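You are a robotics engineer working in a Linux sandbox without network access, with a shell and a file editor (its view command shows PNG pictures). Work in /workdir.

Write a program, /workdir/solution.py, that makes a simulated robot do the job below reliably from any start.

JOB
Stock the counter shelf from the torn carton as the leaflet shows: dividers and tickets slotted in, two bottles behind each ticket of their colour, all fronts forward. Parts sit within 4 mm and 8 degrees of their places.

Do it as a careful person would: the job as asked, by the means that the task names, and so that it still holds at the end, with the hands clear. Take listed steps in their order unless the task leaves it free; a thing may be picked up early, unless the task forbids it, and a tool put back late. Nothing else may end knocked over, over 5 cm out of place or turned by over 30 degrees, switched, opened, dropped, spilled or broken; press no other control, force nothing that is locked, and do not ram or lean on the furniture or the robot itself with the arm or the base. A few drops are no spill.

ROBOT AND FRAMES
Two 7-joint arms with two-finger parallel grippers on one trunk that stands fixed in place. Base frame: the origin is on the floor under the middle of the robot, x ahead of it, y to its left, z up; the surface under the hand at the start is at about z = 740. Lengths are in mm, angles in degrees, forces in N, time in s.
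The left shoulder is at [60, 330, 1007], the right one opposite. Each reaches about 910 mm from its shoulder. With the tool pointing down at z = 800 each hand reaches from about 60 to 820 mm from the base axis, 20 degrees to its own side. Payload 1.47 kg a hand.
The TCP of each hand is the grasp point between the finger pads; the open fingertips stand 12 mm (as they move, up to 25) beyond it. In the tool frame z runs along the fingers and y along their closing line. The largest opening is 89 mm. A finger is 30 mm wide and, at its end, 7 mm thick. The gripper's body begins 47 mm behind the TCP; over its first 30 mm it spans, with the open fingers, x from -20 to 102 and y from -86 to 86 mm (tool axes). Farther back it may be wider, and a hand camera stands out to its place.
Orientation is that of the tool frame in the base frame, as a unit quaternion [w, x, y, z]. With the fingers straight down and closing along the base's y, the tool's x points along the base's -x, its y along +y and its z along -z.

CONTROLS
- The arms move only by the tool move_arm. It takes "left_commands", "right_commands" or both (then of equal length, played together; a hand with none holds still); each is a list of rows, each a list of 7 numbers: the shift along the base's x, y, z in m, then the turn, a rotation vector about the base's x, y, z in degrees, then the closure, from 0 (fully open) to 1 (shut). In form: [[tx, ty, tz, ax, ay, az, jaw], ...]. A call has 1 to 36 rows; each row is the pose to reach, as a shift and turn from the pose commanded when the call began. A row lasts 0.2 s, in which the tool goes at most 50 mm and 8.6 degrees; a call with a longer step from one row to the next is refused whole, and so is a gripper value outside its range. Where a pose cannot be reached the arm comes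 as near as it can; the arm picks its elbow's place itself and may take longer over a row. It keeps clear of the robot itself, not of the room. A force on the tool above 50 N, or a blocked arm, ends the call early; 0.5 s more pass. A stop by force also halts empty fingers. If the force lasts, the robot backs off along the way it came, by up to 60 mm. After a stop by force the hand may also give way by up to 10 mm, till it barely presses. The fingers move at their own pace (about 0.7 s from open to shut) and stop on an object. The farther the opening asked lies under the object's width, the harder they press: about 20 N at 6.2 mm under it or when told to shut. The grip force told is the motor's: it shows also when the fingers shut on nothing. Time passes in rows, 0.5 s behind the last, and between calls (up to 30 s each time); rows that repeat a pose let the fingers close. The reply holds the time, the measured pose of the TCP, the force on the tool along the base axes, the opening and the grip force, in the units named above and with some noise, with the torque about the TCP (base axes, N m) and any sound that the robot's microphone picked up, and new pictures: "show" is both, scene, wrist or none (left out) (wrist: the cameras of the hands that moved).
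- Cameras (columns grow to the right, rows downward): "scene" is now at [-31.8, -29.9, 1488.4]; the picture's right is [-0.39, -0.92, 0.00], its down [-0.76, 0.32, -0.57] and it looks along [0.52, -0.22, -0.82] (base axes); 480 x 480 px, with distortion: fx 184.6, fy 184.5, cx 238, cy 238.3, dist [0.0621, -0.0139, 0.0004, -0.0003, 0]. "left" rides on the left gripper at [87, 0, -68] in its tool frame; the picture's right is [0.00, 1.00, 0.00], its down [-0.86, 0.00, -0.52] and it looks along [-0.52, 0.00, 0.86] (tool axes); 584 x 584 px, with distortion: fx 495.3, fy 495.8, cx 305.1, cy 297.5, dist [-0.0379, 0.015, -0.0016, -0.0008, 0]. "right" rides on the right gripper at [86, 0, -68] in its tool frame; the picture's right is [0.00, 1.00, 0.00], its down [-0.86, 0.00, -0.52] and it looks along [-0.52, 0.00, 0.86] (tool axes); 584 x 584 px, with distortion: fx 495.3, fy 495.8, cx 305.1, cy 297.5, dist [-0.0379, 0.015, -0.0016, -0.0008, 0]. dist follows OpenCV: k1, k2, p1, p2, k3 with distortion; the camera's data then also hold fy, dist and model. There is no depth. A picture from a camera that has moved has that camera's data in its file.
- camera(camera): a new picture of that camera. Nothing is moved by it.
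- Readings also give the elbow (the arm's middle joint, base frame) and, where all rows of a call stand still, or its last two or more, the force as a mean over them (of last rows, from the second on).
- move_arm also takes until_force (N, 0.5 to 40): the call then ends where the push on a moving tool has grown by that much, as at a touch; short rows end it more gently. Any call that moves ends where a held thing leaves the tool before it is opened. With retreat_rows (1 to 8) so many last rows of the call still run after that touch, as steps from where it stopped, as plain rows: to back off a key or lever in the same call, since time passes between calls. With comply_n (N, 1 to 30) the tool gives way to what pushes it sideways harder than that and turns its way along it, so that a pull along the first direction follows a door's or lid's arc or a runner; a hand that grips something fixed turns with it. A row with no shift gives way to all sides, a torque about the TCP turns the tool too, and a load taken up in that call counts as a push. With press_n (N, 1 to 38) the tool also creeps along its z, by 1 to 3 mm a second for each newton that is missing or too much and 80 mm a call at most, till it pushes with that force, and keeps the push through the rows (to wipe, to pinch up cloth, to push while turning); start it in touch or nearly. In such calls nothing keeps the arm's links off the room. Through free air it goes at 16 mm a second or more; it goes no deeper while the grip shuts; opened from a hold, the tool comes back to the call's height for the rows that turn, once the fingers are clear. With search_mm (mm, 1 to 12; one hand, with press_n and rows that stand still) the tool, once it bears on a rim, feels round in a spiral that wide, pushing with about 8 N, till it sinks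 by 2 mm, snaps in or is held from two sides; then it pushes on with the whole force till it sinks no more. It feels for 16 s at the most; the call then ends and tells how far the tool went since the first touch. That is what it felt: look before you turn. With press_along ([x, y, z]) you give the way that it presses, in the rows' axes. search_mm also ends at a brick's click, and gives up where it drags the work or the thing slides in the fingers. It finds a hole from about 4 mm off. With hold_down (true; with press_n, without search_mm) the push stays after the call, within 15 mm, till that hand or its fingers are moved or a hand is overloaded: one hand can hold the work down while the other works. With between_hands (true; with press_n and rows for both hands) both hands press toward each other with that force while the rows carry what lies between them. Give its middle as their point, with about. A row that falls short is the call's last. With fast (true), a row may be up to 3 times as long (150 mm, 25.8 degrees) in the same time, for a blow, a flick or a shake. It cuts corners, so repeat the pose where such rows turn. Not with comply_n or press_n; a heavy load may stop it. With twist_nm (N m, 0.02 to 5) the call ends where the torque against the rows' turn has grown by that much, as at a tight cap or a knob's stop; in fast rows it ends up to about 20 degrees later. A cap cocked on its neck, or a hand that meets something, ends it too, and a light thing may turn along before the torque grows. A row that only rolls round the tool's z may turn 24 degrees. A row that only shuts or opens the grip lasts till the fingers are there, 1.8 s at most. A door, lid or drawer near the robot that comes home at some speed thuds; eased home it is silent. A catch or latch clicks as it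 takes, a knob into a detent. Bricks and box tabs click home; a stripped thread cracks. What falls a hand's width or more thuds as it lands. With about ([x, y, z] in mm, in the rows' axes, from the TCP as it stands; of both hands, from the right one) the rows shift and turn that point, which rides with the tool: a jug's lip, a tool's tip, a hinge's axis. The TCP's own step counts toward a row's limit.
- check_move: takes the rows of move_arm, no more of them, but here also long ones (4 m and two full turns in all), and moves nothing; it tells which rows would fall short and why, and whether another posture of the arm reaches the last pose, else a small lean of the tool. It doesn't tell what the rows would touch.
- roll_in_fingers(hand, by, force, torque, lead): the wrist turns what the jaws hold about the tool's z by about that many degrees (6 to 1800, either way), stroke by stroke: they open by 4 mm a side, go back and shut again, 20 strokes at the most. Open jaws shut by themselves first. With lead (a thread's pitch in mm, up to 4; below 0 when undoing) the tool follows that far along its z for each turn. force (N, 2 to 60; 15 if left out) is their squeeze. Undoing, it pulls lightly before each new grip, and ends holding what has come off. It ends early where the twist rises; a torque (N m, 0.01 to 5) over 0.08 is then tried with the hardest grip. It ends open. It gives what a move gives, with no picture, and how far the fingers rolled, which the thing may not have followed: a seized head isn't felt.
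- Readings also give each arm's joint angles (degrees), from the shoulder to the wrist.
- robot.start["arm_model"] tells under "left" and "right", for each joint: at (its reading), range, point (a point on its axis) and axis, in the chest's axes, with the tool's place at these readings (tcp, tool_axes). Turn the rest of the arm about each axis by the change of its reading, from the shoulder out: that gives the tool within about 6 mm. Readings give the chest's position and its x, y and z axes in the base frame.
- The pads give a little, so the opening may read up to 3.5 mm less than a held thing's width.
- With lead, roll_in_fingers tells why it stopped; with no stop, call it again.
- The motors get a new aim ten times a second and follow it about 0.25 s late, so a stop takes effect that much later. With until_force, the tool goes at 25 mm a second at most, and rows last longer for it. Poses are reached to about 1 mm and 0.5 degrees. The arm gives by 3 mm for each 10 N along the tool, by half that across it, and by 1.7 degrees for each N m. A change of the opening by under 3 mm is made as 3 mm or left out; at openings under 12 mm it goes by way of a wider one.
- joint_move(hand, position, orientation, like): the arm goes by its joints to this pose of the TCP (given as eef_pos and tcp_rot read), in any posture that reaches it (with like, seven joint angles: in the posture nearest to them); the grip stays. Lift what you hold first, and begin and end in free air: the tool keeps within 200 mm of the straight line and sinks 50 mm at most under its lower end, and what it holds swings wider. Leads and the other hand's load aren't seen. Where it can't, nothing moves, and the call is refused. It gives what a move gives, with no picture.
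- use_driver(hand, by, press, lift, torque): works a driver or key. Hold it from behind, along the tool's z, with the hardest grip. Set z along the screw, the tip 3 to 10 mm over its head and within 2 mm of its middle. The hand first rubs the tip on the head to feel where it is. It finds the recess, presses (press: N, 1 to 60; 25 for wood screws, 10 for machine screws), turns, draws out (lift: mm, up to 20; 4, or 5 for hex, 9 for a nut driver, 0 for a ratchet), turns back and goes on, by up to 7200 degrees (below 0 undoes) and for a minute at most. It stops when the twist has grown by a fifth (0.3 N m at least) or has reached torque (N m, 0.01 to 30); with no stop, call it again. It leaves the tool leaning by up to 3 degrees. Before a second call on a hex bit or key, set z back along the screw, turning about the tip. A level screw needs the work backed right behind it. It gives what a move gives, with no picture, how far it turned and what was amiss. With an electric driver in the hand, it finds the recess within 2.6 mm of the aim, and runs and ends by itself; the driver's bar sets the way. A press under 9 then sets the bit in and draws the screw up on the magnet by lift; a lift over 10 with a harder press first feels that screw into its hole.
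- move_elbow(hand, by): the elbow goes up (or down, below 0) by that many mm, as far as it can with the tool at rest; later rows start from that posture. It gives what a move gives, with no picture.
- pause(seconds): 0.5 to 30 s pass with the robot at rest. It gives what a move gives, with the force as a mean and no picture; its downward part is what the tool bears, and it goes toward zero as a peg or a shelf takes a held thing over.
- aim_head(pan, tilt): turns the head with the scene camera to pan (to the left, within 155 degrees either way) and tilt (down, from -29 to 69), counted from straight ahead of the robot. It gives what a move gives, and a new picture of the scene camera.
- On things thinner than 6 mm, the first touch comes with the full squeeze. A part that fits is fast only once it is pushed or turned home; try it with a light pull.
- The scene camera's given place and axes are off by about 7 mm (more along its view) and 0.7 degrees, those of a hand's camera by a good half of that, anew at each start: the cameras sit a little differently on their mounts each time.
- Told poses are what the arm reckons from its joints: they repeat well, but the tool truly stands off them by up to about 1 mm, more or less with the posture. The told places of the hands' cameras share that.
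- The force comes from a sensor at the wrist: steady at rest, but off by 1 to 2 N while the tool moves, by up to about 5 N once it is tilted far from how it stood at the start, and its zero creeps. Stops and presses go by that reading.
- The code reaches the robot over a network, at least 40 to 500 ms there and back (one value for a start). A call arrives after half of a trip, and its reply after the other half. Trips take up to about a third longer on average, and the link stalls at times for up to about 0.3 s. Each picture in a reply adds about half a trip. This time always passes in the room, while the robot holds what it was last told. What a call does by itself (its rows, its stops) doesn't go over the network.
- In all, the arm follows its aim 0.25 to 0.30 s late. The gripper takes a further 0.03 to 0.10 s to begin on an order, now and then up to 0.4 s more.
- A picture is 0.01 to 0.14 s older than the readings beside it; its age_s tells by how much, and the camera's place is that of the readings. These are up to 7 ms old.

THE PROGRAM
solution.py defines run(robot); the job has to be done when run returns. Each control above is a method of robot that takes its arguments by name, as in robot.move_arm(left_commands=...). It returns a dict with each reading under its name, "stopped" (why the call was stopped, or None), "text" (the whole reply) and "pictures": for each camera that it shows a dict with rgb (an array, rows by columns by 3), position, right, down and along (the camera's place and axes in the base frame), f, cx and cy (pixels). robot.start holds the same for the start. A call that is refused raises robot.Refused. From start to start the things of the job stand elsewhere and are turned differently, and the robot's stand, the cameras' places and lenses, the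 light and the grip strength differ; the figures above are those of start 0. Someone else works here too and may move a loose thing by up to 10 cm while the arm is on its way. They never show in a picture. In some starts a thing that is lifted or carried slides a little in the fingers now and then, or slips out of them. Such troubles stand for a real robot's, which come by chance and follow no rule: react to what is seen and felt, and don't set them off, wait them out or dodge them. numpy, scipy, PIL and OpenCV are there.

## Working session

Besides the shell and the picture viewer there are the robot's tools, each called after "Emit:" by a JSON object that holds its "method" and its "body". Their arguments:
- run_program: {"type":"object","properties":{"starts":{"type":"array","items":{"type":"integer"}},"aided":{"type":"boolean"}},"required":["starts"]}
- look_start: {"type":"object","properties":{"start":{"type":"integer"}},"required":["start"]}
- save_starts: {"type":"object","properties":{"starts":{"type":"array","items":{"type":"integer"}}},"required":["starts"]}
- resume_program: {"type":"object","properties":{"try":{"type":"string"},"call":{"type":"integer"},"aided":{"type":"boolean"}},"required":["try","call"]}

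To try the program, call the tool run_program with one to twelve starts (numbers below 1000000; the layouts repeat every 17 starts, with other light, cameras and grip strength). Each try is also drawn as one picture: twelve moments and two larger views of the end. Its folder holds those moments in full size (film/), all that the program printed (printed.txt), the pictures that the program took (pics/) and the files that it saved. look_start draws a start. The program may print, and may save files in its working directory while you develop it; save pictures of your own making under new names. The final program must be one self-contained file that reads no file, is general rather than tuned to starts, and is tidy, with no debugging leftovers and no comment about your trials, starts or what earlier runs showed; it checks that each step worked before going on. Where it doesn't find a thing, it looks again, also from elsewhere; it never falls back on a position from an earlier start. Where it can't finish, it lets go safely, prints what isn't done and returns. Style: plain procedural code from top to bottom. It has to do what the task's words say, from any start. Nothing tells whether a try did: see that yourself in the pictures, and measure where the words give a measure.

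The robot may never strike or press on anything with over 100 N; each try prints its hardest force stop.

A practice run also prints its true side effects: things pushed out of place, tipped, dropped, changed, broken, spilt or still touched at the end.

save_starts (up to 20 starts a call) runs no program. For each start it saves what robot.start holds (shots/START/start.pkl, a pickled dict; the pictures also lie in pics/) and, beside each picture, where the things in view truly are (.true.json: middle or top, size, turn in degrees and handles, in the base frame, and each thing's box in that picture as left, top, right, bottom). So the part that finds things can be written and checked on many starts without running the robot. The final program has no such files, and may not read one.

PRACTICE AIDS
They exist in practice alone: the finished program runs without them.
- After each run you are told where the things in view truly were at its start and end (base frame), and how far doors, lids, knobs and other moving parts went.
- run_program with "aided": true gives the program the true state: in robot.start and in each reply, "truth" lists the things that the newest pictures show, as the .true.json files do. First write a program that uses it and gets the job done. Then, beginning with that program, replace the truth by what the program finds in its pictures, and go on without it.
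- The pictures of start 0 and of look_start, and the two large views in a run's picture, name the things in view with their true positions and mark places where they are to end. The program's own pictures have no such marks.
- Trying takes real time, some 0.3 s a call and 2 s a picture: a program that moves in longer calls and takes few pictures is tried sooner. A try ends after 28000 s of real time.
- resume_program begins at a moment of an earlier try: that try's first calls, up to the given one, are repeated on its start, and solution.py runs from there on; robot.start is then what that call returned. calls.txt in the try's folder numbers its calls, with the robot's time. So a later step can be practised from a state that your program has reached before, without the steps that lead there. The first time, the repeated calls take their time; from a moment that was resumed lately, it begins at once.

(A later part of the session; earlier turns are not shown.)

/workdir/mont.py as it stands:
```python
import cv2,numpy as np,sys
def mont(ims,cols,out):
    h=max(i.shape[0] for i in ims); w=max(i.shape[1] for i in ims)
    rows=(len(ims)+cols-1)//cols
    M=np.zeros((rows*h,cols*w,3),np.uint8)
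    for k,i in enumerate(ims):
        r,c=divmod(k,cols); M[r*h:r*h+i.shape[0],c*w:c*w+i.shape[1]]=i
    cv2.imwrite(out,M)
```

View /workdir/v/a.png

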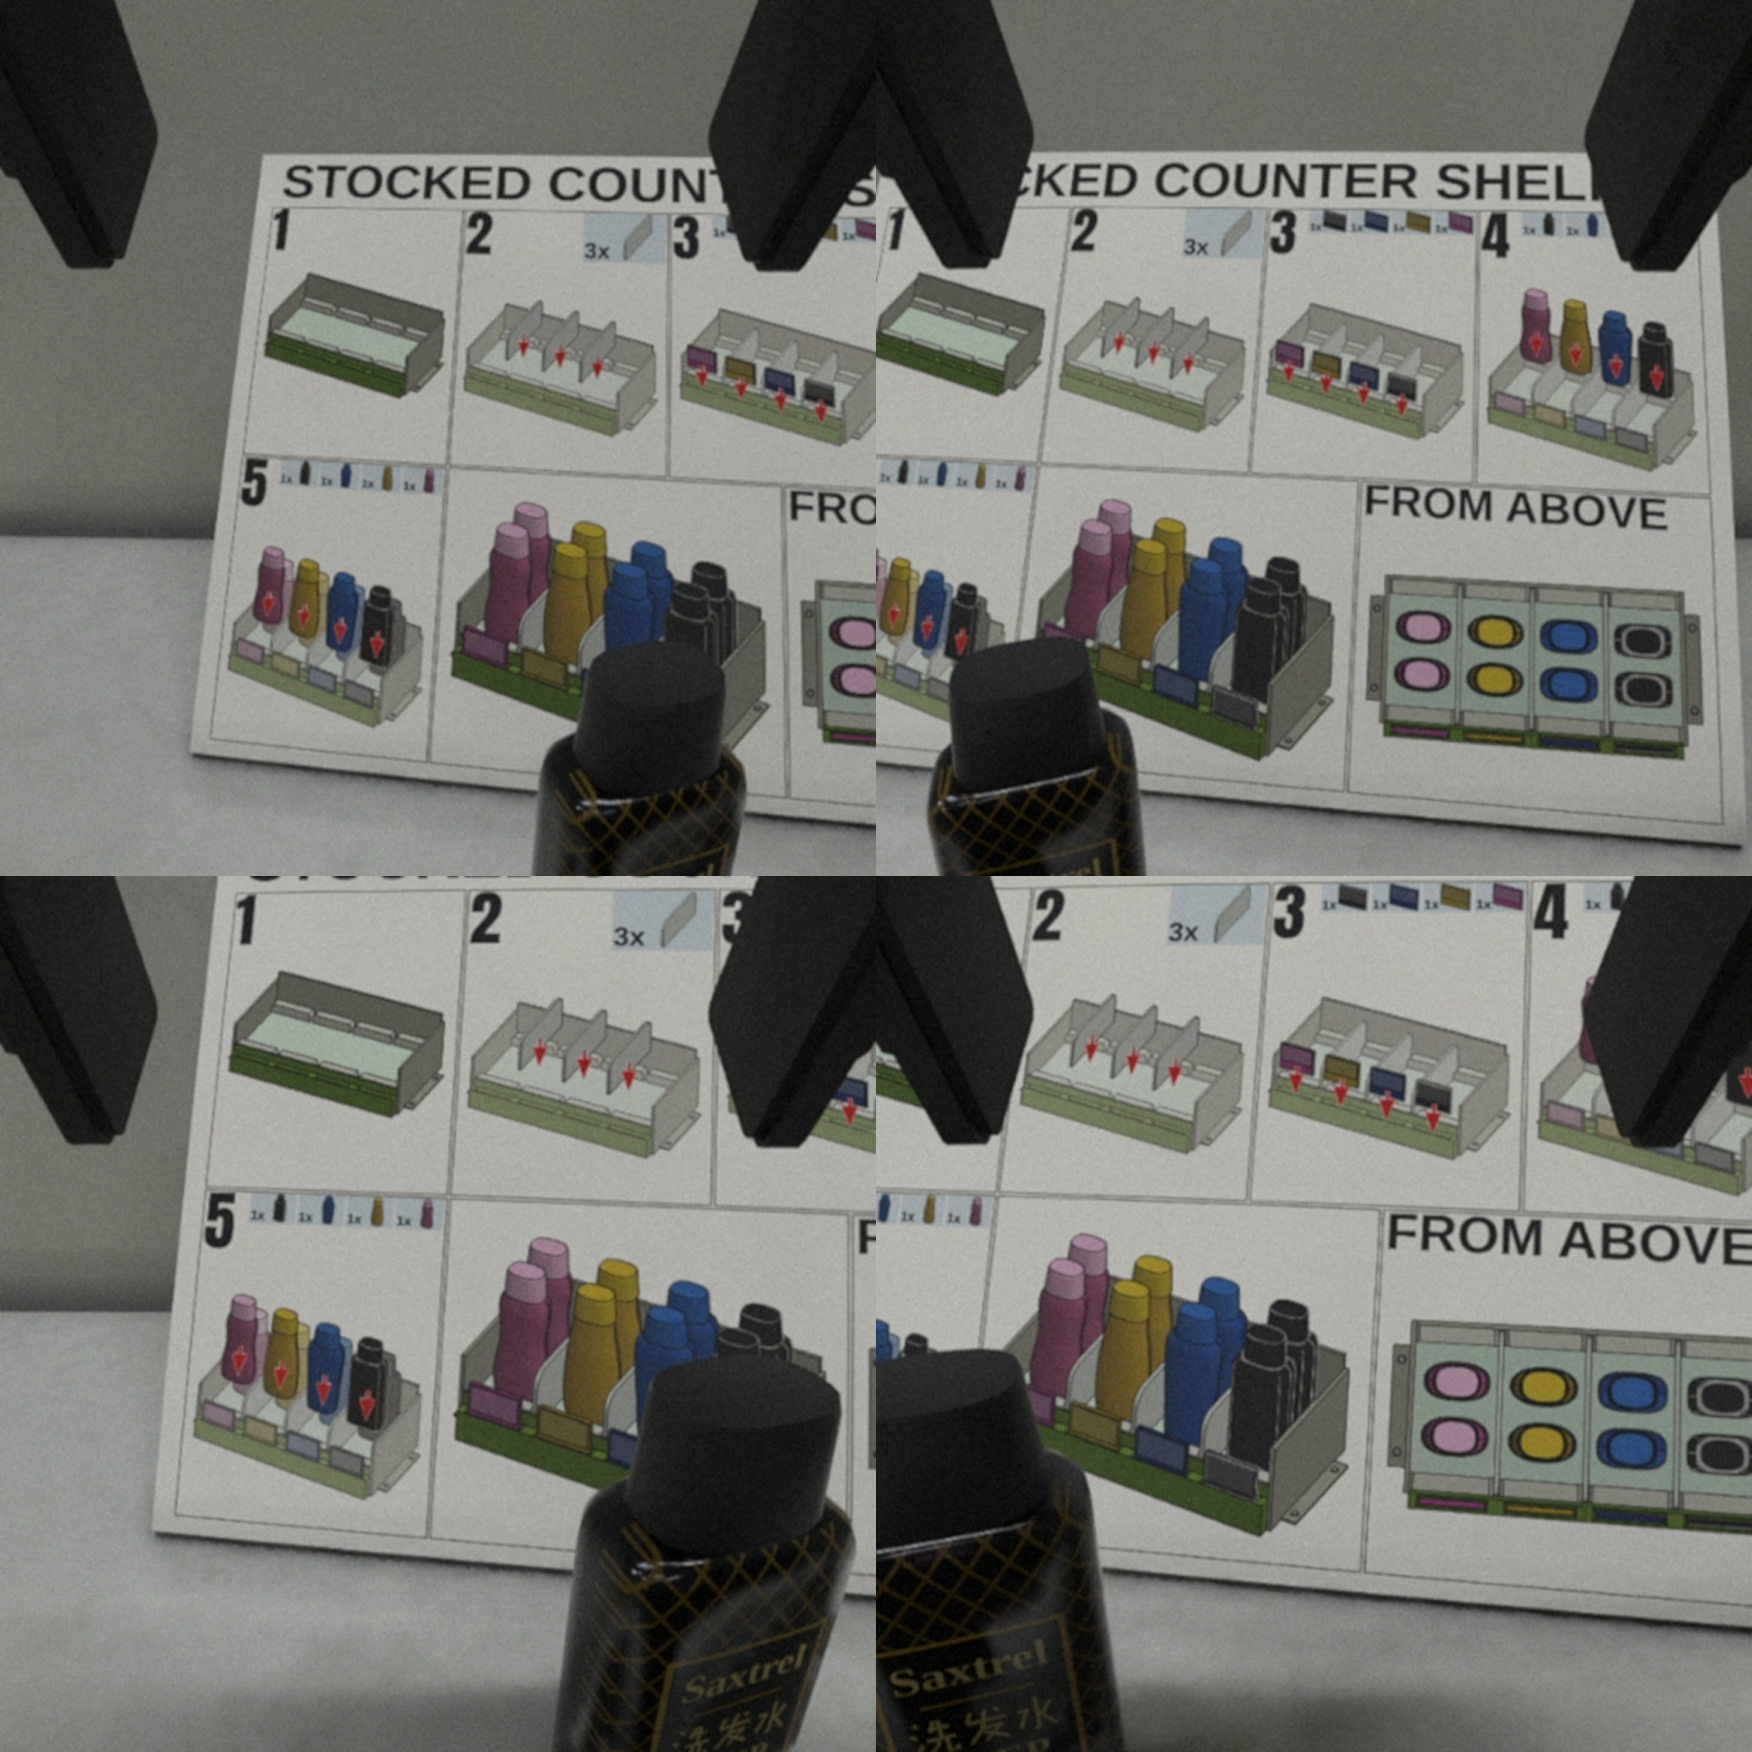

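View /workdir/v/b.png

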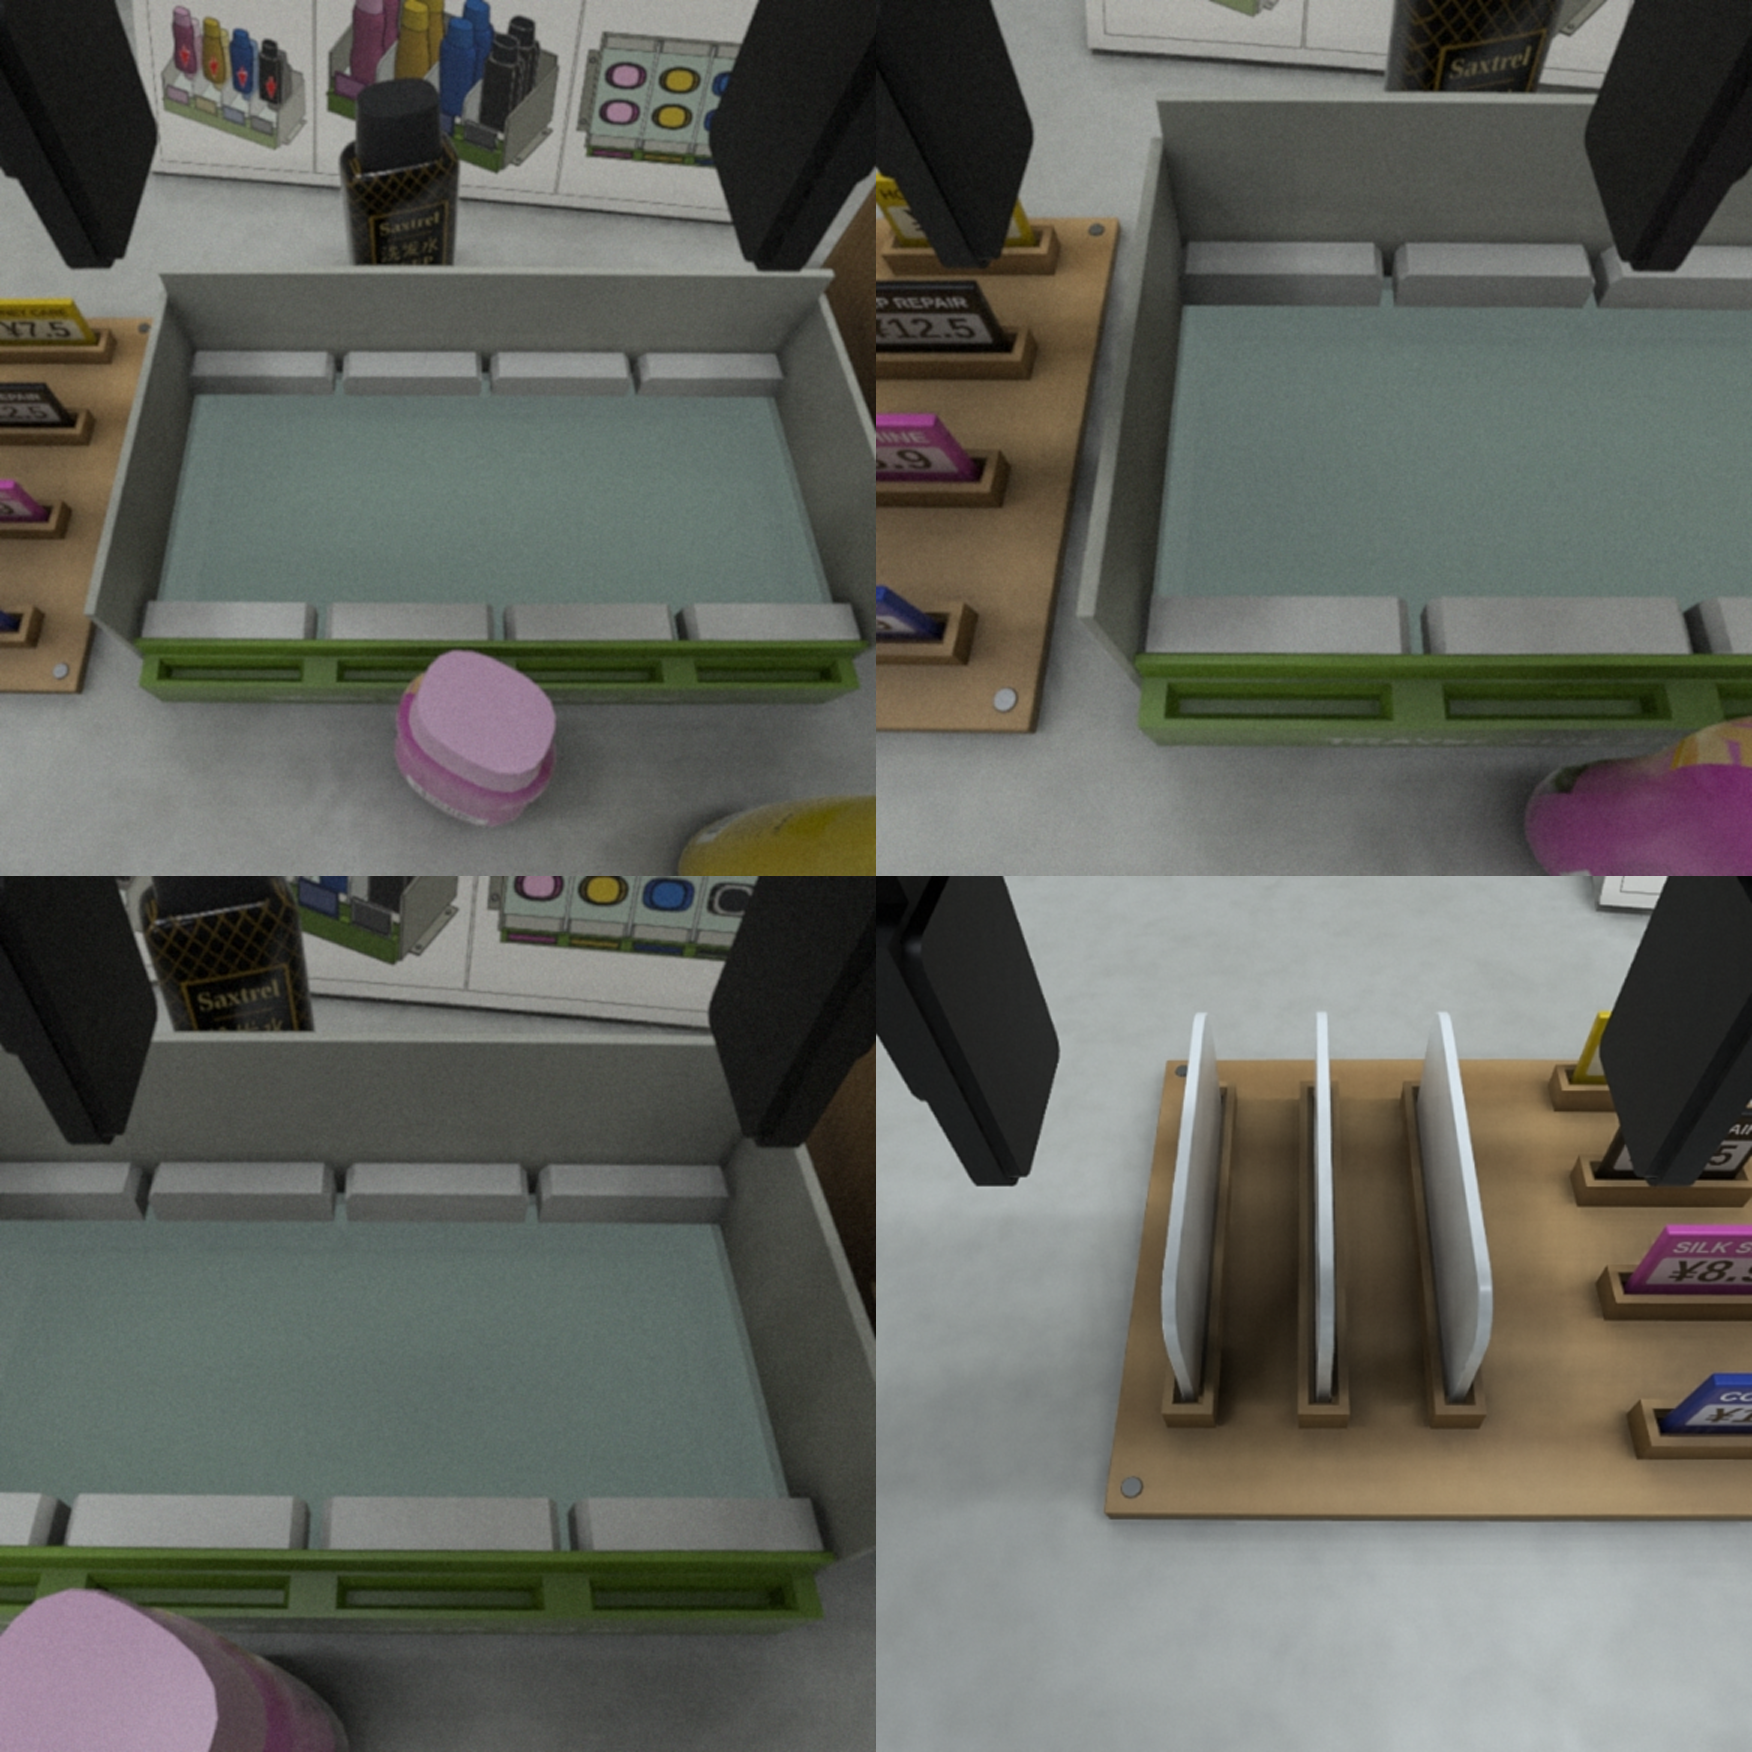

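View /workdir/v/c.png

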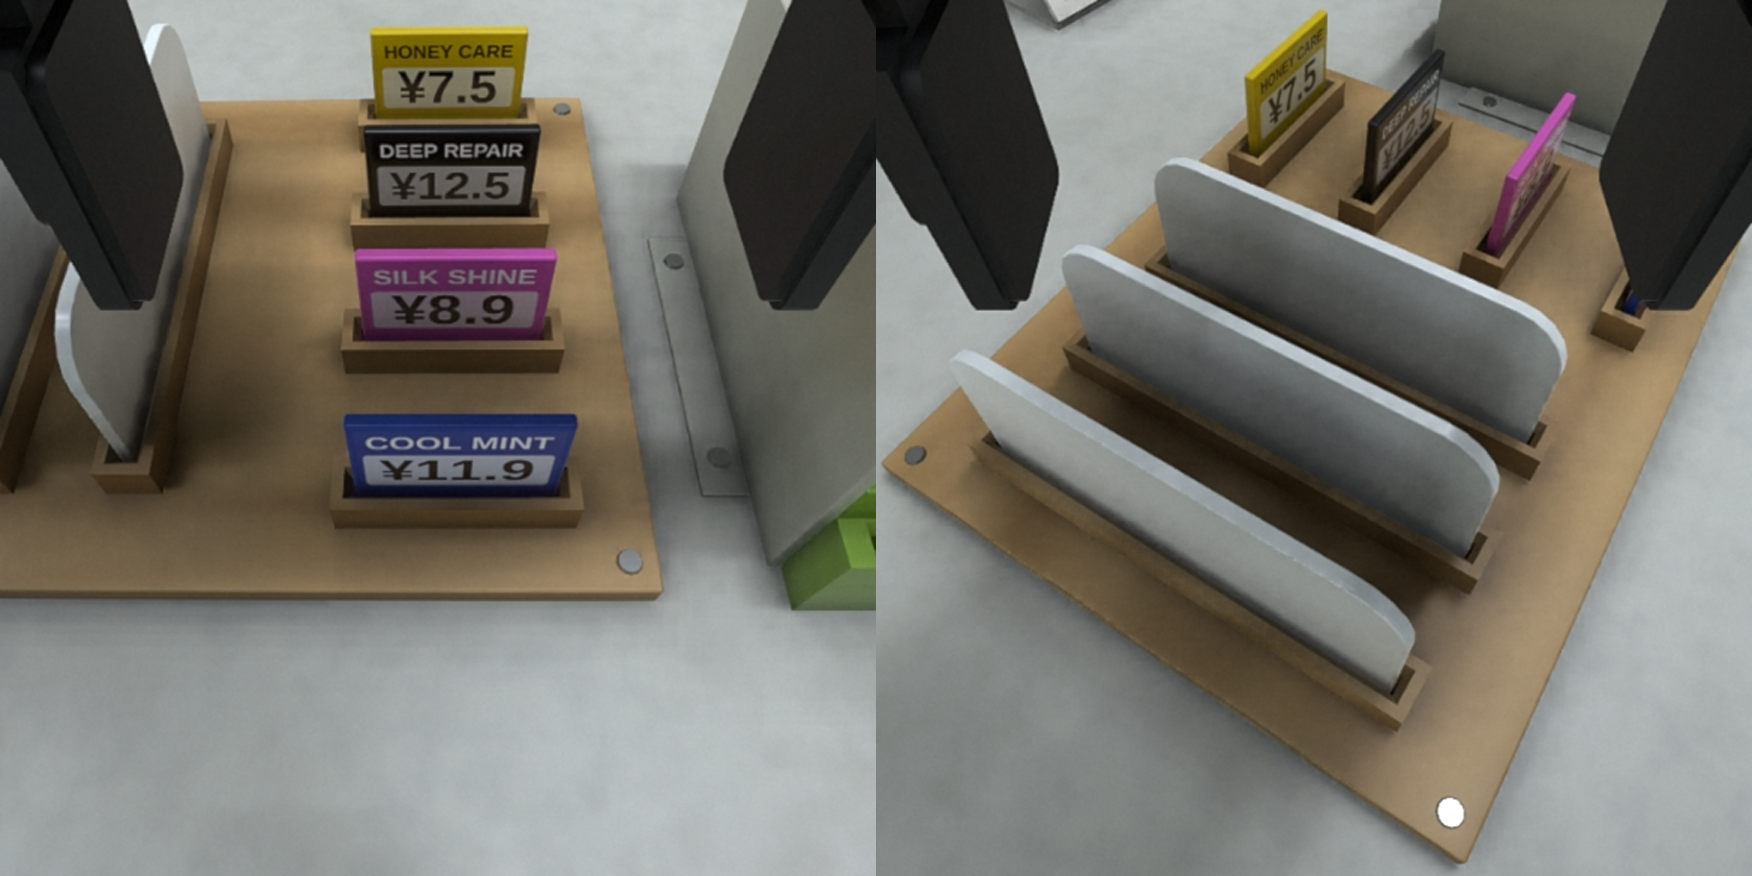

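```bash
cd /workdir; python3 - <<'E'
import cv2,json,pickle,numpy as np
from mont import mont
ims=[]
for s in range(17):
    im=cv2.imread(f'shots/{s}/pics/000_right.png')[::-1,::-1].copy()
    d=pickle.load(open(f'shots/{s}/start.pkl','rb'))
    p=d['pictures']['right']
    print(s,d['right_eef_pos'],d['left_eef_pos'],d['head pan, tilt'],p['f'],p['cx'],p['cy'],p['dist'],p['rgb'].shape,d['pictures']['scene']['position'],d['pictures']['scene']['f'],d['chest position'])
    im=cv2.resize(im,(330,330),interpolation=cv2.INTER_AREA)
    cv2.putText(im,str(s),(5,25),0,0.8,(0,255,255),2)
    ims.append(im)
mont(ims,6,'v/a.png')
E
```

```text
0 [468.4, -270.5, 1025.5] [381.2, 90.0, 1125.7] [-23.1, 55.4] 495.3 305.1 297.5 [-0.0379  0.015  -0.0016 -0.0008  0.    ] (584, 584, 3) [ -31.8  -29.9 1488.4] 184.6 [-0.0, -0.1, 1006.9]
1 [402.0, -228.3, 1091.1] [359.2, 155.7, 1090.7] [-16.4, 50.9] 495.3 305.1 297.5 [-0.0379  0.015  -0.0016 -0.0008  0.    ] (584, 584, 3) [ -24.   -23.  1494.7] 198.3 [0.0, 0.1, 1006.9]
2 [412.3, -210.1, 1072.8] [378.2, 103.1, 1071.8] [-21.1, 46.5] 495.3 305.1 297.5 [-0.0379  0.015  -0.0016 -0.0008  0.    ] (584, 584, 3) [ -22.   -30.8 1501. ] 177.4 [-0.0, 0.1, 1007.1]
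3 [334.0, -204.8, 1118.1] [364.9, 142.4, 1077.7] [-24.6, 49.4] 495.3 305.1 297.5 [-0.0379  0.015  -0.0016 -0.0008  0.    ] (584, 584, 3) [ -26.7  -34.6 1496.7] 200.2 [0.2, 0.1, 1007.0]
4 [446.0, -123.1, 1057.0] [346.3, 182.6, 1126.8] [-13.8, 51.7] 495.3 305.1 297.5 [-0.0379  0.015  -0.0016 -0.0008  0.    ] (584, 584, 3) [ -23.8  -19.2 1493.5] 187.3 [0.0, -0.1, 1007.1]
5 [426.4, -180.2, 1065.4] [366.2, 138.2, 1098.4] [-22.1, 50.5] 495.3 305.1 297.5 [-0.0379  0.015  -0.0016 -0.0008  0.    ] (584, 584, 3) [ -26.3  -30.8 1495.2] 209.6 [-0.0, -0.1, 1007.0]
6 [420.2, -193.4, 1040.8] [365.5, 140.3, 1128.7] [-22.0, 50.4] 495.3 305.1 297.5 [-0.0379  0.015  -0.0016 -0.0008  0.    ] (584, 584, 3) [ -23.8  -31.7 1492.2] 231.9 [0.0, 0.2, 1006.9]
7 [451.9, -100.8, 1025.2] [349.8, 176.7, 1125.6] [-9.6, 49.1] 495.3 305.1 297.5 [-0.0379  0.015  -0.0016 -0.0008  0.    ] (584, 584, 3) [ -19.3  -14.  1496.3] 178.6 [-0.1, 0.0, 1007.0]
8 [354.4, -167.1, 1121.2] [364.7, 143.4, 1097.1] [-14.6, 47.4] 495.3 305.1 297.5 [-0.0379  0.015  -0.0016 -0.0008  0.    ] (584, 584, 3) [ -19.9  -21.4 1499.8] 187.1 [0.1, 0.1, 1007.1]
9 [427.9, -175.8, 1027.1] [417.9, 198.9, 1067.8] [-19.0, 47.2] 495.3 305.1 297.5 [-0.0379  0.015  -0.0016 -0.0008  0.    ] (584, 584, 3) [ -21.6  -27.7 1499.9] 201.2 [0.1, 0.0, 1007.0]
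10 [331.2, -209.4, 1129.9] [372.0, 123.8, 1074.0] [-22.3, 47.3] 495.3 305.1 297.5 [-0.0379  0.015  -0.0016 -0.0008  0.    ] (584, 584, 3) [ -23.4  -32.3 1499.9] 187.3 [-0.0, 0.2, 1006.9]
11 [350.1, -174.3, 1104.4] [419.2, 196.2, 1034.1] [-24.1, 50.5] 495.3 305.1 297.5 [-0.0379  0.015  -0.0016 -0.0008  0.    ] (584, 584, 3) [ -27.4  -33.4 1495.2] 174.6 [-0.1, -0.1, 1007.1]
12 [360.1, -154.1, 1125.4] [441.0, 142.2, 1045.1] [-17.9, 49.3] 495.3 305.1 297.5 [-0.0379  0.015  -0.0016 -0.0008  0.    ] (584, 584, 3) [ -23.1  -25.6 1496.8] 198.3 [-0.0, 0.2, 1007.1]
13 [420.6, -193.5, 1085.6] [418.2, 197.7, 1057.5] [-20.8, 49.8] 495.3 305.1 297.5 [-0.0379  0.015  -0.0016 -0.0008  0.    ] (584, 584, 3) [ -24.8  -29.3 1495.9] 221.8 [-0.2, -0.1, 1006.9]
14 [359.9, -155.2, 1104.6] [358.4, 157.7, 1121.4] [-22.2, 50.4] 495.3 305.1 297.5 [-0.0379  0.015  -0.0016 -0.0008  0.    ] (584, 584, 3) [ -26.3  -31.  1495.3] 193.4 [0.1, 0.2, 1006.7]
15 [405.5, -224.4, 1097.5] [357.2, 160.4, 1090.3] [-24.0, 44.1] 495.3 305.1 297.5 [-0.0379  0.015  -0.0016 -0.0008  0.    ] (584, 584, 3) [ -21.6  -35.7 1504.6] 210.5 [0.0, 0.0, 1006.9]
16 [413.4, -284.5, 1090.1] [434.1, 161.1, 1053.8] [-19.2, 55.5] 495.3 305.1 297.5 [-0.0379  0.015  -0.0016 -0.0008  0.    ] (584, 584, 3) [ -30.   -25.  1488.3] 228.3 [-0.1, 0.1, 1007.2]
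```

View /workdir/v/a.png

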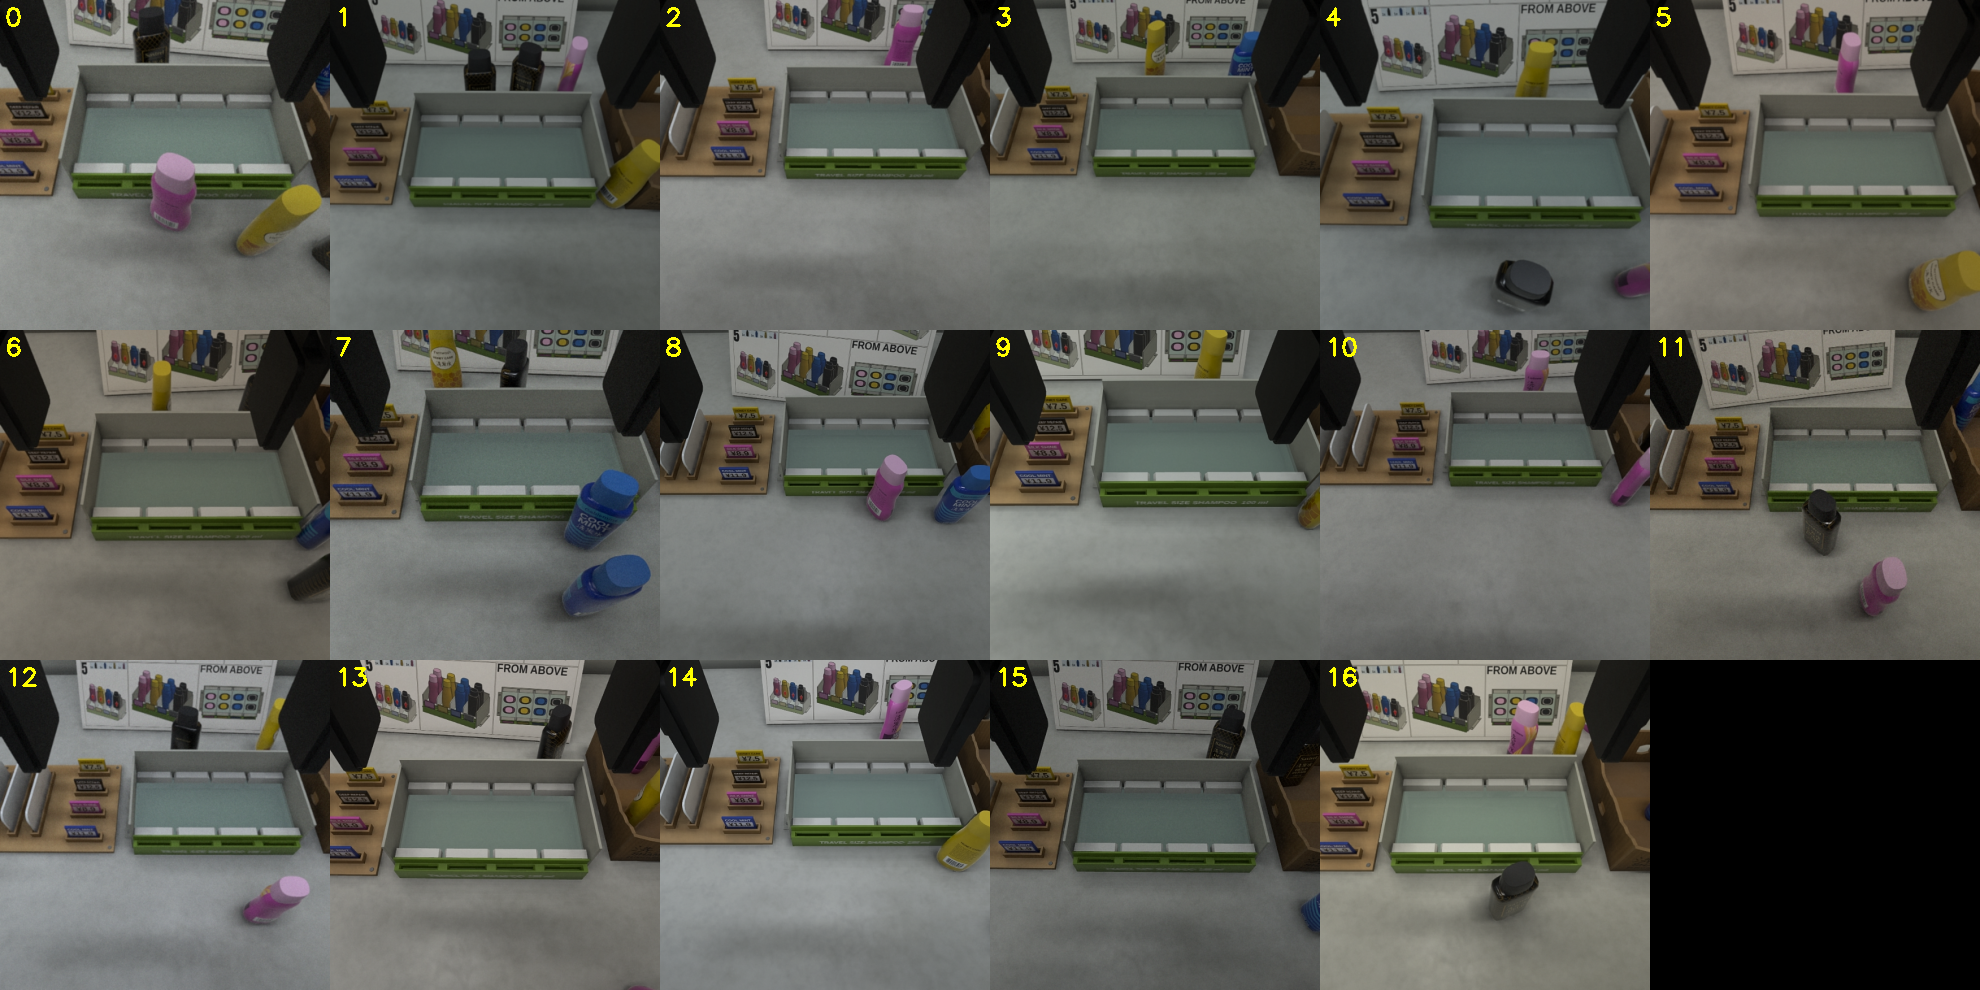

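```bash
cd /workdir; cat > base.py <<'E'
import numpy as np, cv2, pickle, json
from scipy.spatial.transform import Rotation as Rot
DOWN = np.diag([-1.0, 1.0, -1.0])
def rz(a): return Rot.from_euler('z', a, degrees=True).as_matrix()
def ry(a): return Rot.from_euler('y', a, degrees=True).as_matrix()
def rx(a): return Rot.from_euler('x', a, degrees=True).as_matrix()
S = {}
LOG = []
def pose(hand):
    r = S['last']; q = r[hand + '_tcp_rot']
    return np.array(r[hand + '_eef_pos'], float), Rot.from_quat([q[1], q[2], q[3], q[0]]).as_matrix()
def tool(yaw, tilt=0, roll=0): return rz(yaw) @ ry(-tilt) @ rx(roll) @ DOWN
def init(robot):
    S['last'] = robot.start
    for h in ('left', 'right'):
        S[h] = pose(h); S[h + 'jaw'] = 0.0
def go(robot, hand, p, R, jaw=None, step=40, hold=1, **kw):
    p0, R0 = S[hand]
    jaw = S[hand + 'jaw'] if jaw is None else jaw
    d = np.array(p, float) - p0
    w = Rot.from_matrix(R @ R0.T).as_rotvec(degrees=True)
    n = int(max(1, np.ceil(np.linalg.norm(d) / step), np.ceil(np.linalg.norm(w) / 8)))
    rows = [[*(d * k / n / 1000), *(w * k / n), jaw] for k in range(1, n + 1)]
    rows += [rows[-1]] * hold
    r = robot.move_arm(**{hand + '_commands': [[float(x) for x in a] for a in rows]}, **kw)
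    S['last'] = r; S[hand + 'jaw'] = jaw
    p1, R1 = pose(hand)
    S[hand] = (np.array(p, float), R)
    if r['stopped'] or np.linalg.norm(p1 - p) > 3: S[hand] = (p1, R1)
    print('go', hand, np.round(p, 1), 'err', np.round(p1 - p, 1), np.round(Rot.from_matrix(R1 @ R.T).as_rotvec(degrees=True), 2), r['stopped'], r[hand + '_joint angles'], r['time_s'], r[hand + '_gripper_width'], r[hand + '_wrist_force'])
    LOG.append(r)
    return r
def look(robot, hand, target, dist, R, **kw):
    p = np.array(target, float) - R @ (np.array([86, 0, -68.]) + dist * np.array([-0.52, 0, 0.855]))
    return go(robot, hand, p, R, show='wrist', **kw)
def dump(): pickle.dump(LOG, open('log.pkl', 'wb'))
E
cat base.py > solution.py; cat >> solution.py <<'E'
def run(robot):
    init(robot)
    go(robot, 'left', [350, 350, 1100], DOWN)
    go(robot, 'right', [500, -270, 1080], DOWN, show='wrist')
    C = np.array([620, -272, 760])
    look(robot, 'right', C, 340, tool(0))
    look(robot, 'right', C, 300, tool(0, -30))
    look(robot, 'right', C, 330, tool(0, 25))
    look(robot, 'right', C + [-60, 70, 0], 170, tool(0, -15))
    look(robot, 'right', C + [-60, -70, 0], 170, tool(0, -15))
    look(robot, 'right', C + [40, 0, 0], 170, tool(0, 0))
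    look(robot, 'right', C + [-70, 60, 0], 220, tool(0, 35))
    look(robot, 'right', C + [0, 230, 0], 330, tool(0, 0))
    look(robot, 'right', C + [0, 100, 0], 400, tool(0, -10))
    look(robot, 'right', C + [0, 0, 0], 330, tool(-90, -10))
    look(robot, 'right', C + [0, 60, 0], 200, tool(-90, 0))
    look(robot, 'right', C + [-60, 60, 0], 170, tool(-90, -20))
    look(robot, 'right', C + [0, 200, 0], 300, tool(-90, -20))
    look(robot, 'right', C + [-20, 0, 0], 340, tool(-180, -10))
    look(robot, 'right', C + [-50, 0, 0], 200, tool(-180, 0))
    look(robot, 'right', C + [0, 0, 0], 340, tool(-270, -10))
    look(robot, 'right', C + [0, 70, 0], 220, tool(-270, 0))
    look(robot, 'right', C + [0, 270, 0], 300, tool(-270, 10))
    look(robot, 'right', C + [0, 300, 0], 220, tool(-270, 25))
    go(robot, 'right', [450, -200, 1050], tool(-180))
    go(robot, 'right', [450, -200, 1000], tool(-90))
    go(robot, 'left', [350, 150, 1000], tool(-30, 0))
    go(robot, 'right', [450, -100, 980], tool(0))
    go(robot, 'right', [450, -100, 980], tool(-60))
    R = tool(-30, 45)
    look(robot, 'left', [450, -100, 1000], 260, rz(-60) @ ry(-50) @ DOWN)
    for j in (0.0, 0.3, 0.5, 0.7, 0.85, 1.0):
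        go(robot, 'right', *S['right'], jaw=j, hold=4, show='wrist')
        LOG.append(robot.camera(camera='left'))
    print(LOG[-1]['text'])
    print(LOG[2]['truth'])
    dump()
E
```

```text
(no output)
```

Emit:
{"method": "run_program", "body": {"starts": [2], "aided": true}}

```text
start 2: the program ran to its end; ended at 84 s after 39 calls; force stops 0; side effects: none; picture: runs/004_start2/film.png
truly, at the start (base frame, mm): shelf divider middle [635.0, 100.0, 777.0], turned -90.0 degrees; shelf divider middle [635.0, 58.0, 777.0], turned -90.0 degrees; shelf divider middle [635.0, 16.0, 777.0], turned -90.0 degrees; shelf ticket middle [610.0, -72.0, 769.0], turned -90.0 degrees; travel shampoo middle [791.0, -373.0, 807.0], turned 86.0 degrees; travel shampoo middle [581.0, -646.0, 812.0], turned 8.0 degrees; shelf ticket middle [710.0, -72.0, 769.0], turned -90.0 degrees; travel shampoo middle [715.0, -584.0, 812.0], turned 56.0 degrees; travel shampoo middle [459.0, -543.0, 807.0], turned -95.0 degrees; shelf ticket middle [560.0, -72.0, 769.0], turned -90.0 degrees; travel shampoo middle [441.0, -684.0, 807.0], turned -109.0 degrees; travel shampoo middle [575.0, -801.0, 807.0], turned -151.0 degrees; shelf ticket middle [660.0, -72.0, 769.0], turned -90.0 degrees; travel shampoo middle [581.0, -539.0, 812.0], turned 36.0 degrees; travel shampoo middle [807.0, -600.0, 807.0], turned -94.0 degrees
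truly, at the end (base frame, mm): shelf divider middle [635.0, 58.0, 777.0], turned -90.0 degrees; shelf divider middle [635.0, 16.0, 777.0], turned -90.0 degrees; shelf ticket middle [610.0, -72.0, 769.0], turned -90.0 degrees; travel shampoo middle [791.0, -373.0, 807.0], turned 86.0 degrees; travel shampoo middle [581.0, -646.0, 812.0], turned 8.0 degrees; shelf ticket middle [710.0, -72.0, 769.0], turned -90.0 degrees; travel shampoo middle [715.0, -584.0, 812.0], turned 56.0 degrees; travel shampoo middle [459.0, -543.0, 807.0], turned -95.0 degrees; shelf ticket middle [560.0, -72.0, 769.0], turned -90.0 degrees; travel shampoo middle [441.0, -684.0, 807.0], turned -109.0 degrees; travel shampoo middle [575.0, -801.0, 807.0], turned -151.0 degrees; shelf ticket middle [660.0, -72.0, 769.0], turned -90.0 degrees; travel shampoo middle [581.0, -539.0, 812.0], turned 36.0 degrees; travel shampoo middle [807.0, -600.0, 807.0], turned -94.0 degrees
-52.1, 89.0, -49.7] 81.0 12.9 [0.0, 0.0, -0.2]
go right [ 450. -100.  980.] err [0.4 0.3 0.2] [-0.21 -0.14 -0.26] None [130.9, -55.3, -73.3, 114.4, -52.1, 89.0, -49.7] 83.6 0.0 [0.0, 0.0, 0.0]
taken
[{'name': 'shelf divider', 'centre': [635.0, 100.0, 777.0], 'size': [4.0, 133.0, 58.0], 'yaw': -90.0, 'tilt': 0, 'foot_top_z': [748.0, 806.0]}, {'name': 'shelf divider', 'centre': [635.0, 58.0, 777.0], 'size': [4.0, 133.0, 58.0], 'yaw': -90.0, 'tilt': 0, 'foot_top_z': [748.0, 806.0]}, {'name': 'shelf divider', 'centre': [635.0, 16.0, 777.0], 'size': [4.0, 133.0, 58.0], 'yaw': -90.0, 'tilt': 0, 'foot_top_z': [748.0, 806.0]}, {'name': 'shelf ticket', 'centre': [610.0, -72.0, 769.0], 'size': [52.0, 4.0, 43.0], 'yaw': -90.0, 'tilt': 0, 'foot_top_z': [748.0, 791.0]}, {'name': 'travel shampoo', 'centre': [791.0, -373.0, 807.0], 'size':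 [54.0, 32.0, 135.0], 'yaw': 86.0, 'tilt': 0, 'foot_top_z': [740.0, 875.0]}, {'name': 'travel shampoo', 'centre': [581.0, -646.0, 812.0], 'size': [54.0, 32.0, 135.0], 'yaw': 8.0, 'tilt': 0, 'foot_top_z': [745.0, 880.0]}, {'name': 'shelf ticket', 'centre': [710.0, -72.0, 769.0], 'size': [52.0, 4.0, 43.0], 'yaw': -90.0, 'tilt': 0, 'foot_top_z': [748.0, 791.0]}, {'name': 'travel shampoo', 'centre': [715.0, -584.0, 812.0], 'size': [54.0, 32.0, 135.0], 'yaw': 56.0, 'tilt': 0, 'foot_top_z': [745.0, 880.0]}, {'name': 'travel shampoo', 'centre': [459.0, -543.0, 807.0], 'size': [54.0, 32.0, 135.0], 'yaw': -95.0, 'tilt': 0, 'foot_top_z': [740.0, 875.0]}, {'name': 'shelf ticket', 'centre': [560.0, -72.0, 769.0], 'size': [52.0, 4.0, 43.0], 'yaw': -90.0, 'tilt': 0, 'foot_top_z': [748.0, 791.0]}, {'name': 'travel shampoo', 'centre': [441.0, -684.0, 807.0], 'size': [54.0, 32.0, 135.0], 'yaw': -109.0, 'tilt': 0, 'foot_top_z': [740.0, 875.0]}, {'name': 'travel shampoo', 'centre': [575.0, -801.0, 807.0], 'size': [54.0, 32.0, 135.0], 'yaw': -151.0, 'tilt': 0, 'foot_top_z': [740.0, 875.0]}, {'name': 'shelf ticket', 'centre': [660.0, -72.0, 769.0], 'size': [52.0, 4.0, 43.0], 'yaw': -90.0, 'tilt': 0, 'foot_top_z': [748.0, 791.0]}, {'name': 'travel shampoo', 'centre': [581.0, -539.0, 812.0], 'size': [54.0, 32.0, 135.0], 'yaw': 36.0, 'tilt': 0, 'foot_top_z': [745.0, 880.0]}, {'name': 'travel shampoo', 'centre': [807.0, -600.0, 807.0], 'size': [54.0, 32.0, 135.0], 'yaw': -94.0, 'tilt': 0, 'foot_top_z': [740.0, 875.0]}, {'name': 'torn carton', 'centre': [651.0, -624.0, 782.0], 'size': [285.0, 250.0, 85.0], 'yaw': -90.0, 'tilt': 0, 'foot_top_z': [740.0, 825.0]}]
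```

```bash
cd /workdir; cut -c1-190 runs/004_start2/printed.txt | head -36; ls runs/004_start2; cat > lib.py <<'E'
import numpy as np, cv2, pickle, json, glob
from mont import mont
def loadlog(run): return pickle.load(open(glob.glob(f'runs/{run:03d}_*/log.pkl')[0],'rb'))
def up(pic,s=1.0):
    im=np.ascontiguousarray(pic['rgb'][::-1,::-1,::-1])
    return cv2.resize(im,None,fx=s,fy=s,interpolation=cv2.INTER_CUBIC if s>1 else cv2.INTER_AREA)
E
python3 - <<'E'
from lib import *
L=loadlog(4)
ims=[]
for i,r in enumerate(L):
    for c,p in r.get('pictures',{}).items():
        if i<21 or c=='left':
            im=up(p,0.62); cv2.putText(im,f'{i}{c[0]}',(150,25),0,0.8,(0,255,255),2); ims.append(im)
mont(ims[:20],5,'v/a.png'); mont(ims[20:],4,'v/b.png')
E
```

```text
go left [ 350  350 1100] err [-0.5  0.  -0.2] [ 0.   -0.11  0.11] None [30.6, -40.2, -22.2, 126.4, -14.1, 91.5, -167.1] 2.4 88.9 [0.1, -0.2, 0.3]
go right [ 500 -270 1080] err [ 0.3 -0.5  0. ] [ 0.    0.   -0.11] None [86.0, -21.0, -65.7, 105.1, -19.2, 84.3, -156.2] 4.0 88.9 [-0.1, 0.2, 0.1]
go right [ 529.2 -272.   982.7] err [-0.1 -0.6  0.1] [ 0.    0.   -0.11] None [100.8, -15.9, -87.3, 113.7, -17.2, 68.0, -159.7] 5.8 88.9 [0.0, -0.1, 0.0]
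go right [ 653.6 -272.   958.2] err [-20.1  -0.4   3.7] [-0.14 -4.71 -0.08] None [174.8, -63.8, -130.7, 24.4, -36.9, 123.8, -164.1] 8.2 88.9 [0.1, 0.1, -0.2]
go right [ 451.9 -272.   917.9] err [-0.6  0.  -0.1] [0.11 0.04 0.02] None [72.9, -50.6, -61.2, 152.9, -70.9, 51.4, -120.6] 11.1 88.9 [0.0, 0.1, 0.3]
go right [ 577.7 -202.   835.3] err [-1.   2.8  2. ] [0.64 0.06 0.49] None [144.6, -55.8, -111.6, 91.3, -43.5, 82.4, -139.9] 13.5 89.9 [-3.4, 1.0, 5.3]
go right [ 577.7 -342.   835.3] err [ 1.2 -2.8 -2. ] [-0.48  0.06 -0.17] None [129.2, -53.9, -111.8, 94.4, -46.0, 83.3, -151.8] 15.6 88.9 [-0.1, 0.2, -0.2]
go right [ 657.6 -272.   837.4] err [0.  0.8 0. ] [-0.11 -0.11 -0.23] None [138.6, -56.6, -112.5, 90.1, -54.6, 71.2, -143.9] 17.6 88.9 [0.0, 0.3, -0.3]
go right [ 457.8 -212.   842.1] err [-0.4  0.   0.1] [ 0.18 -0.02 -0.18] None [87.9, -23.5, -75.9, 153.7, -102.1, 26.5, -79.4] 20.1 88.9 [0.0, -0.1, 0.6]
go right [534.4 -42.  974.2] err [ 0.   0.1 -0. ] [ 0.   -0.11 -0.23] None [155.7, -36.8, -106.2, 93.4, -36.1, 77.6, -125.1] 22.6 88.9 [-0.2, 0.0, 0.0]
go right [ 547.4 -172.  1051. ] err [-0.1  0.5  0.3] [ 0.08 -0.24 -0.35] None [143.2, -35.4, -102.3, 81.2, -28.4, 97.7, -141.2] 24.7 88.9 [0.0, 0.1, -0.2]
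go right [ 620.  -224.9  985.8] err [ 0.3 -0.   0.3] [-0.18  0.44 -0.37] None [139.6, -30.1, -119.3, 91.0, -17.4, 71.4, -68.2] 28.3 88.9 [-0.3, 0.1, 0.2]
go right [ 620. -194.  863.] err [-0.1  0.  -0.4] [-0.08 -0.08 -0.32] None [153.5, -36.6, -130.5, 98.0, -31.6, 60.3, -56.1] 30.4 88.9 [-0.4, -0.1, -0.4]
go right [ 560.  -236.2  833.5] err [0.2 0.3 0.1] [-0.29  0.01 -0.08] None [124.5, -35.6, -116.4, 120.3, -17.7, 42.3, -73.9] 32.4 88.9 [-0.4, 0.1, 0.1]
go right [620.  -70.7 961.1] err [-0.5  0.3  0.1] [-0.37 -0.07 -0.09] None [153.1, -38.8, -118.5, 89.6, -18.1, 61.2, -56.6] 34.7 88.9 [-0.3, 0.1, 0.3]
go right [ 650.7 -272.   995.1] err [-0.1  0.4  0.3] [-0.21  0.02 -0.25] None [151.3, -19.5, -139.2, 95.2, -16.6, 60.7, 16.5] 38.3 88.9 [0.1, 0.1, 0.1]
go right [ 588. -272.  863.] err [-0.3  0.3 -0.1] [-0.11  0.23 -0.11] None [149.8, -23.5, -139.7, 110.6, -19.0, 52.8, 19.6] 40.4 88.9 [-0.1, 0.1, 0.1]
go right [ 620.  -322.7  995.1] err [-0.1  0.5 -0.1] [ 0.18 -0.26 -0.22] None [152.4, -21.0, -140.6, 90.3, -23.5, 76.0, 106.5] 44.0 88.9 [0.2, 0.0, -0.4]
go right [ 620.  -230.4  880.1] err [ 0.3  0.9 -0.3] [ 0.32 -0.16 -0.16] None [153.6, -30.7, -136.4, 99.6, -23.9, 59.2, 115.8] 46.0 88.9 [0.0, 0.0, 0.0]
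go right [ 620.  -103.7  933.5] err [0.2 0.6 0. ] [ 0.14  0.1  -0.24] None [159.8, -34.7, -129.2, 90.0, -19.0, 63.2, 122.5] 48.0 88.9 [-0.1, 0.0, 0.2]
go right [620.  -48.5 856.8] err [0.4 0.2 0.9] [-0.17 -0.02  0.08] None [157.2, -45.5, -126.3, 97.3, -16.7, 44.1, 119.5] 49.9 88.9 [-0.3, 0.0, 0.6]
go right [ 450 -200 1050] err [ 0.3 -0.3  0.1] [-0.    0.34 -0.11] None [96.5, -34.4, -60.4, 115.1, -29.4, 84.7, 44.4] 53.5 88.9 [0.0, 0.1, -0.1]
go right [ 450 -200 1000] err [ 0.2 -0.3 -0.1] [-0.    0.16 -0.32] None [110.6, -55.5, -65.3, 120.2, -48.3, 90.9, -30.9] 57.0 88.9 [-0.1, 0.0, 0.1]
go left [ 350  150 1000] err [-1.1 -0.7 -0.4] [-0.03 -0.11 -0.27] None [47.9, -27.3, -13.5, 136.7, -6.6, 70.0, -172.2] 59.2 88.9 [0.0, 0.0, 0.0]
go right [ 450 -100  980] err [ 0.5  0.  -0.2] [-0.11  0.   -0.34] None [135.1, -65.9, -69.6, 113.4, -59.7, 97.5, -104.9] 62.7 88.9 [0.1, -0.2, -0.1]
go right [ 450 -100  980] err [0.3 0.3 0.3] [-0.11 -0.2  -0.1 ] None [130.8, -55.4, -73.2, 114.5, -52.2, 89.0, -49.7] 65.4 88.9 [0.6, -0.2, 0.2]
go left [ 375.1   29.8 1061.5] err [-0.3  0.1 -0.2] [-0.1  -0.11 -0.13] None [79.8, -46.2, -42.5, 154.7, -35.9, 16.5, -175.6] 68.1 88.9 [-0.3, 0.5, -0.1]
go right [ 450. -100.  980.] err [0.4 0.3 0.2] [-0.21 -0.14 -0.26] None [130.9, -55.3, -73.3, 114.4, -52.1, 89.0, -49.7] 70.1 88.9 [0.0, 0.0, -0.1]
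go right [ 450. -100.  980.] err [0.4 0.3 0.2] [-0.21 -0.14 -0.26] None [130.9, -55.3, -73.3, 114.4, -52.1, 89.0, -49.7] 72.7 61.9 [0.0, 0.0, -0.1]
go right [ 450. -100.  980.] err [0.4 0.3 0.2] [-0.21 -0.14 -0.26] None [130.9, -55.3, -73.3, 114.4, -52.1, 89.0, -49.7] 75.4 44.8 [0.0, 0.0, 0.0]
go right [ 450. -100.  980.] err [0.4 0.3 0.2] [-0.21 -0.14 -0.26] None [130.9, -55.3, -73.3, 114.4, -52.1, 89.0, -49.7] 78.1 26.9 [0.1, 0.1, -0.2]
go right [ 450. -100.  980.] err [0.4 0.3 0.2] [-0.21 -0.14 -0.26] None [130.9, -55.3, -73.3, 114.4, -52.1, 89.0, -49.7] 81.0 12.9 [0.0, 0.0, -0.2]
go right [ 450. -100.  980.] err [0.4 0.3 0.2] [-0.21 -0.14 -0.26] None [130.9, -55.3, -73.3, 114.4, -52.1, 89.0, -49.7] 83.6 0.0 [0.0, 0.0, 0.0]
taken
[{'name': 'shelf divider', 'centre': [635.0, 100.0, 777.0], 'size': [4.0, 133.0, 58.0], 'yaw': -90.0, 'tilt': 0, 'foot_top_z': [748.0, 806.0]}, {'name': 'shelf divider', 'centre': [635.0, 58
calls.txt
film
film.png
log.pkl
pics
printed.txt
solution.py
```

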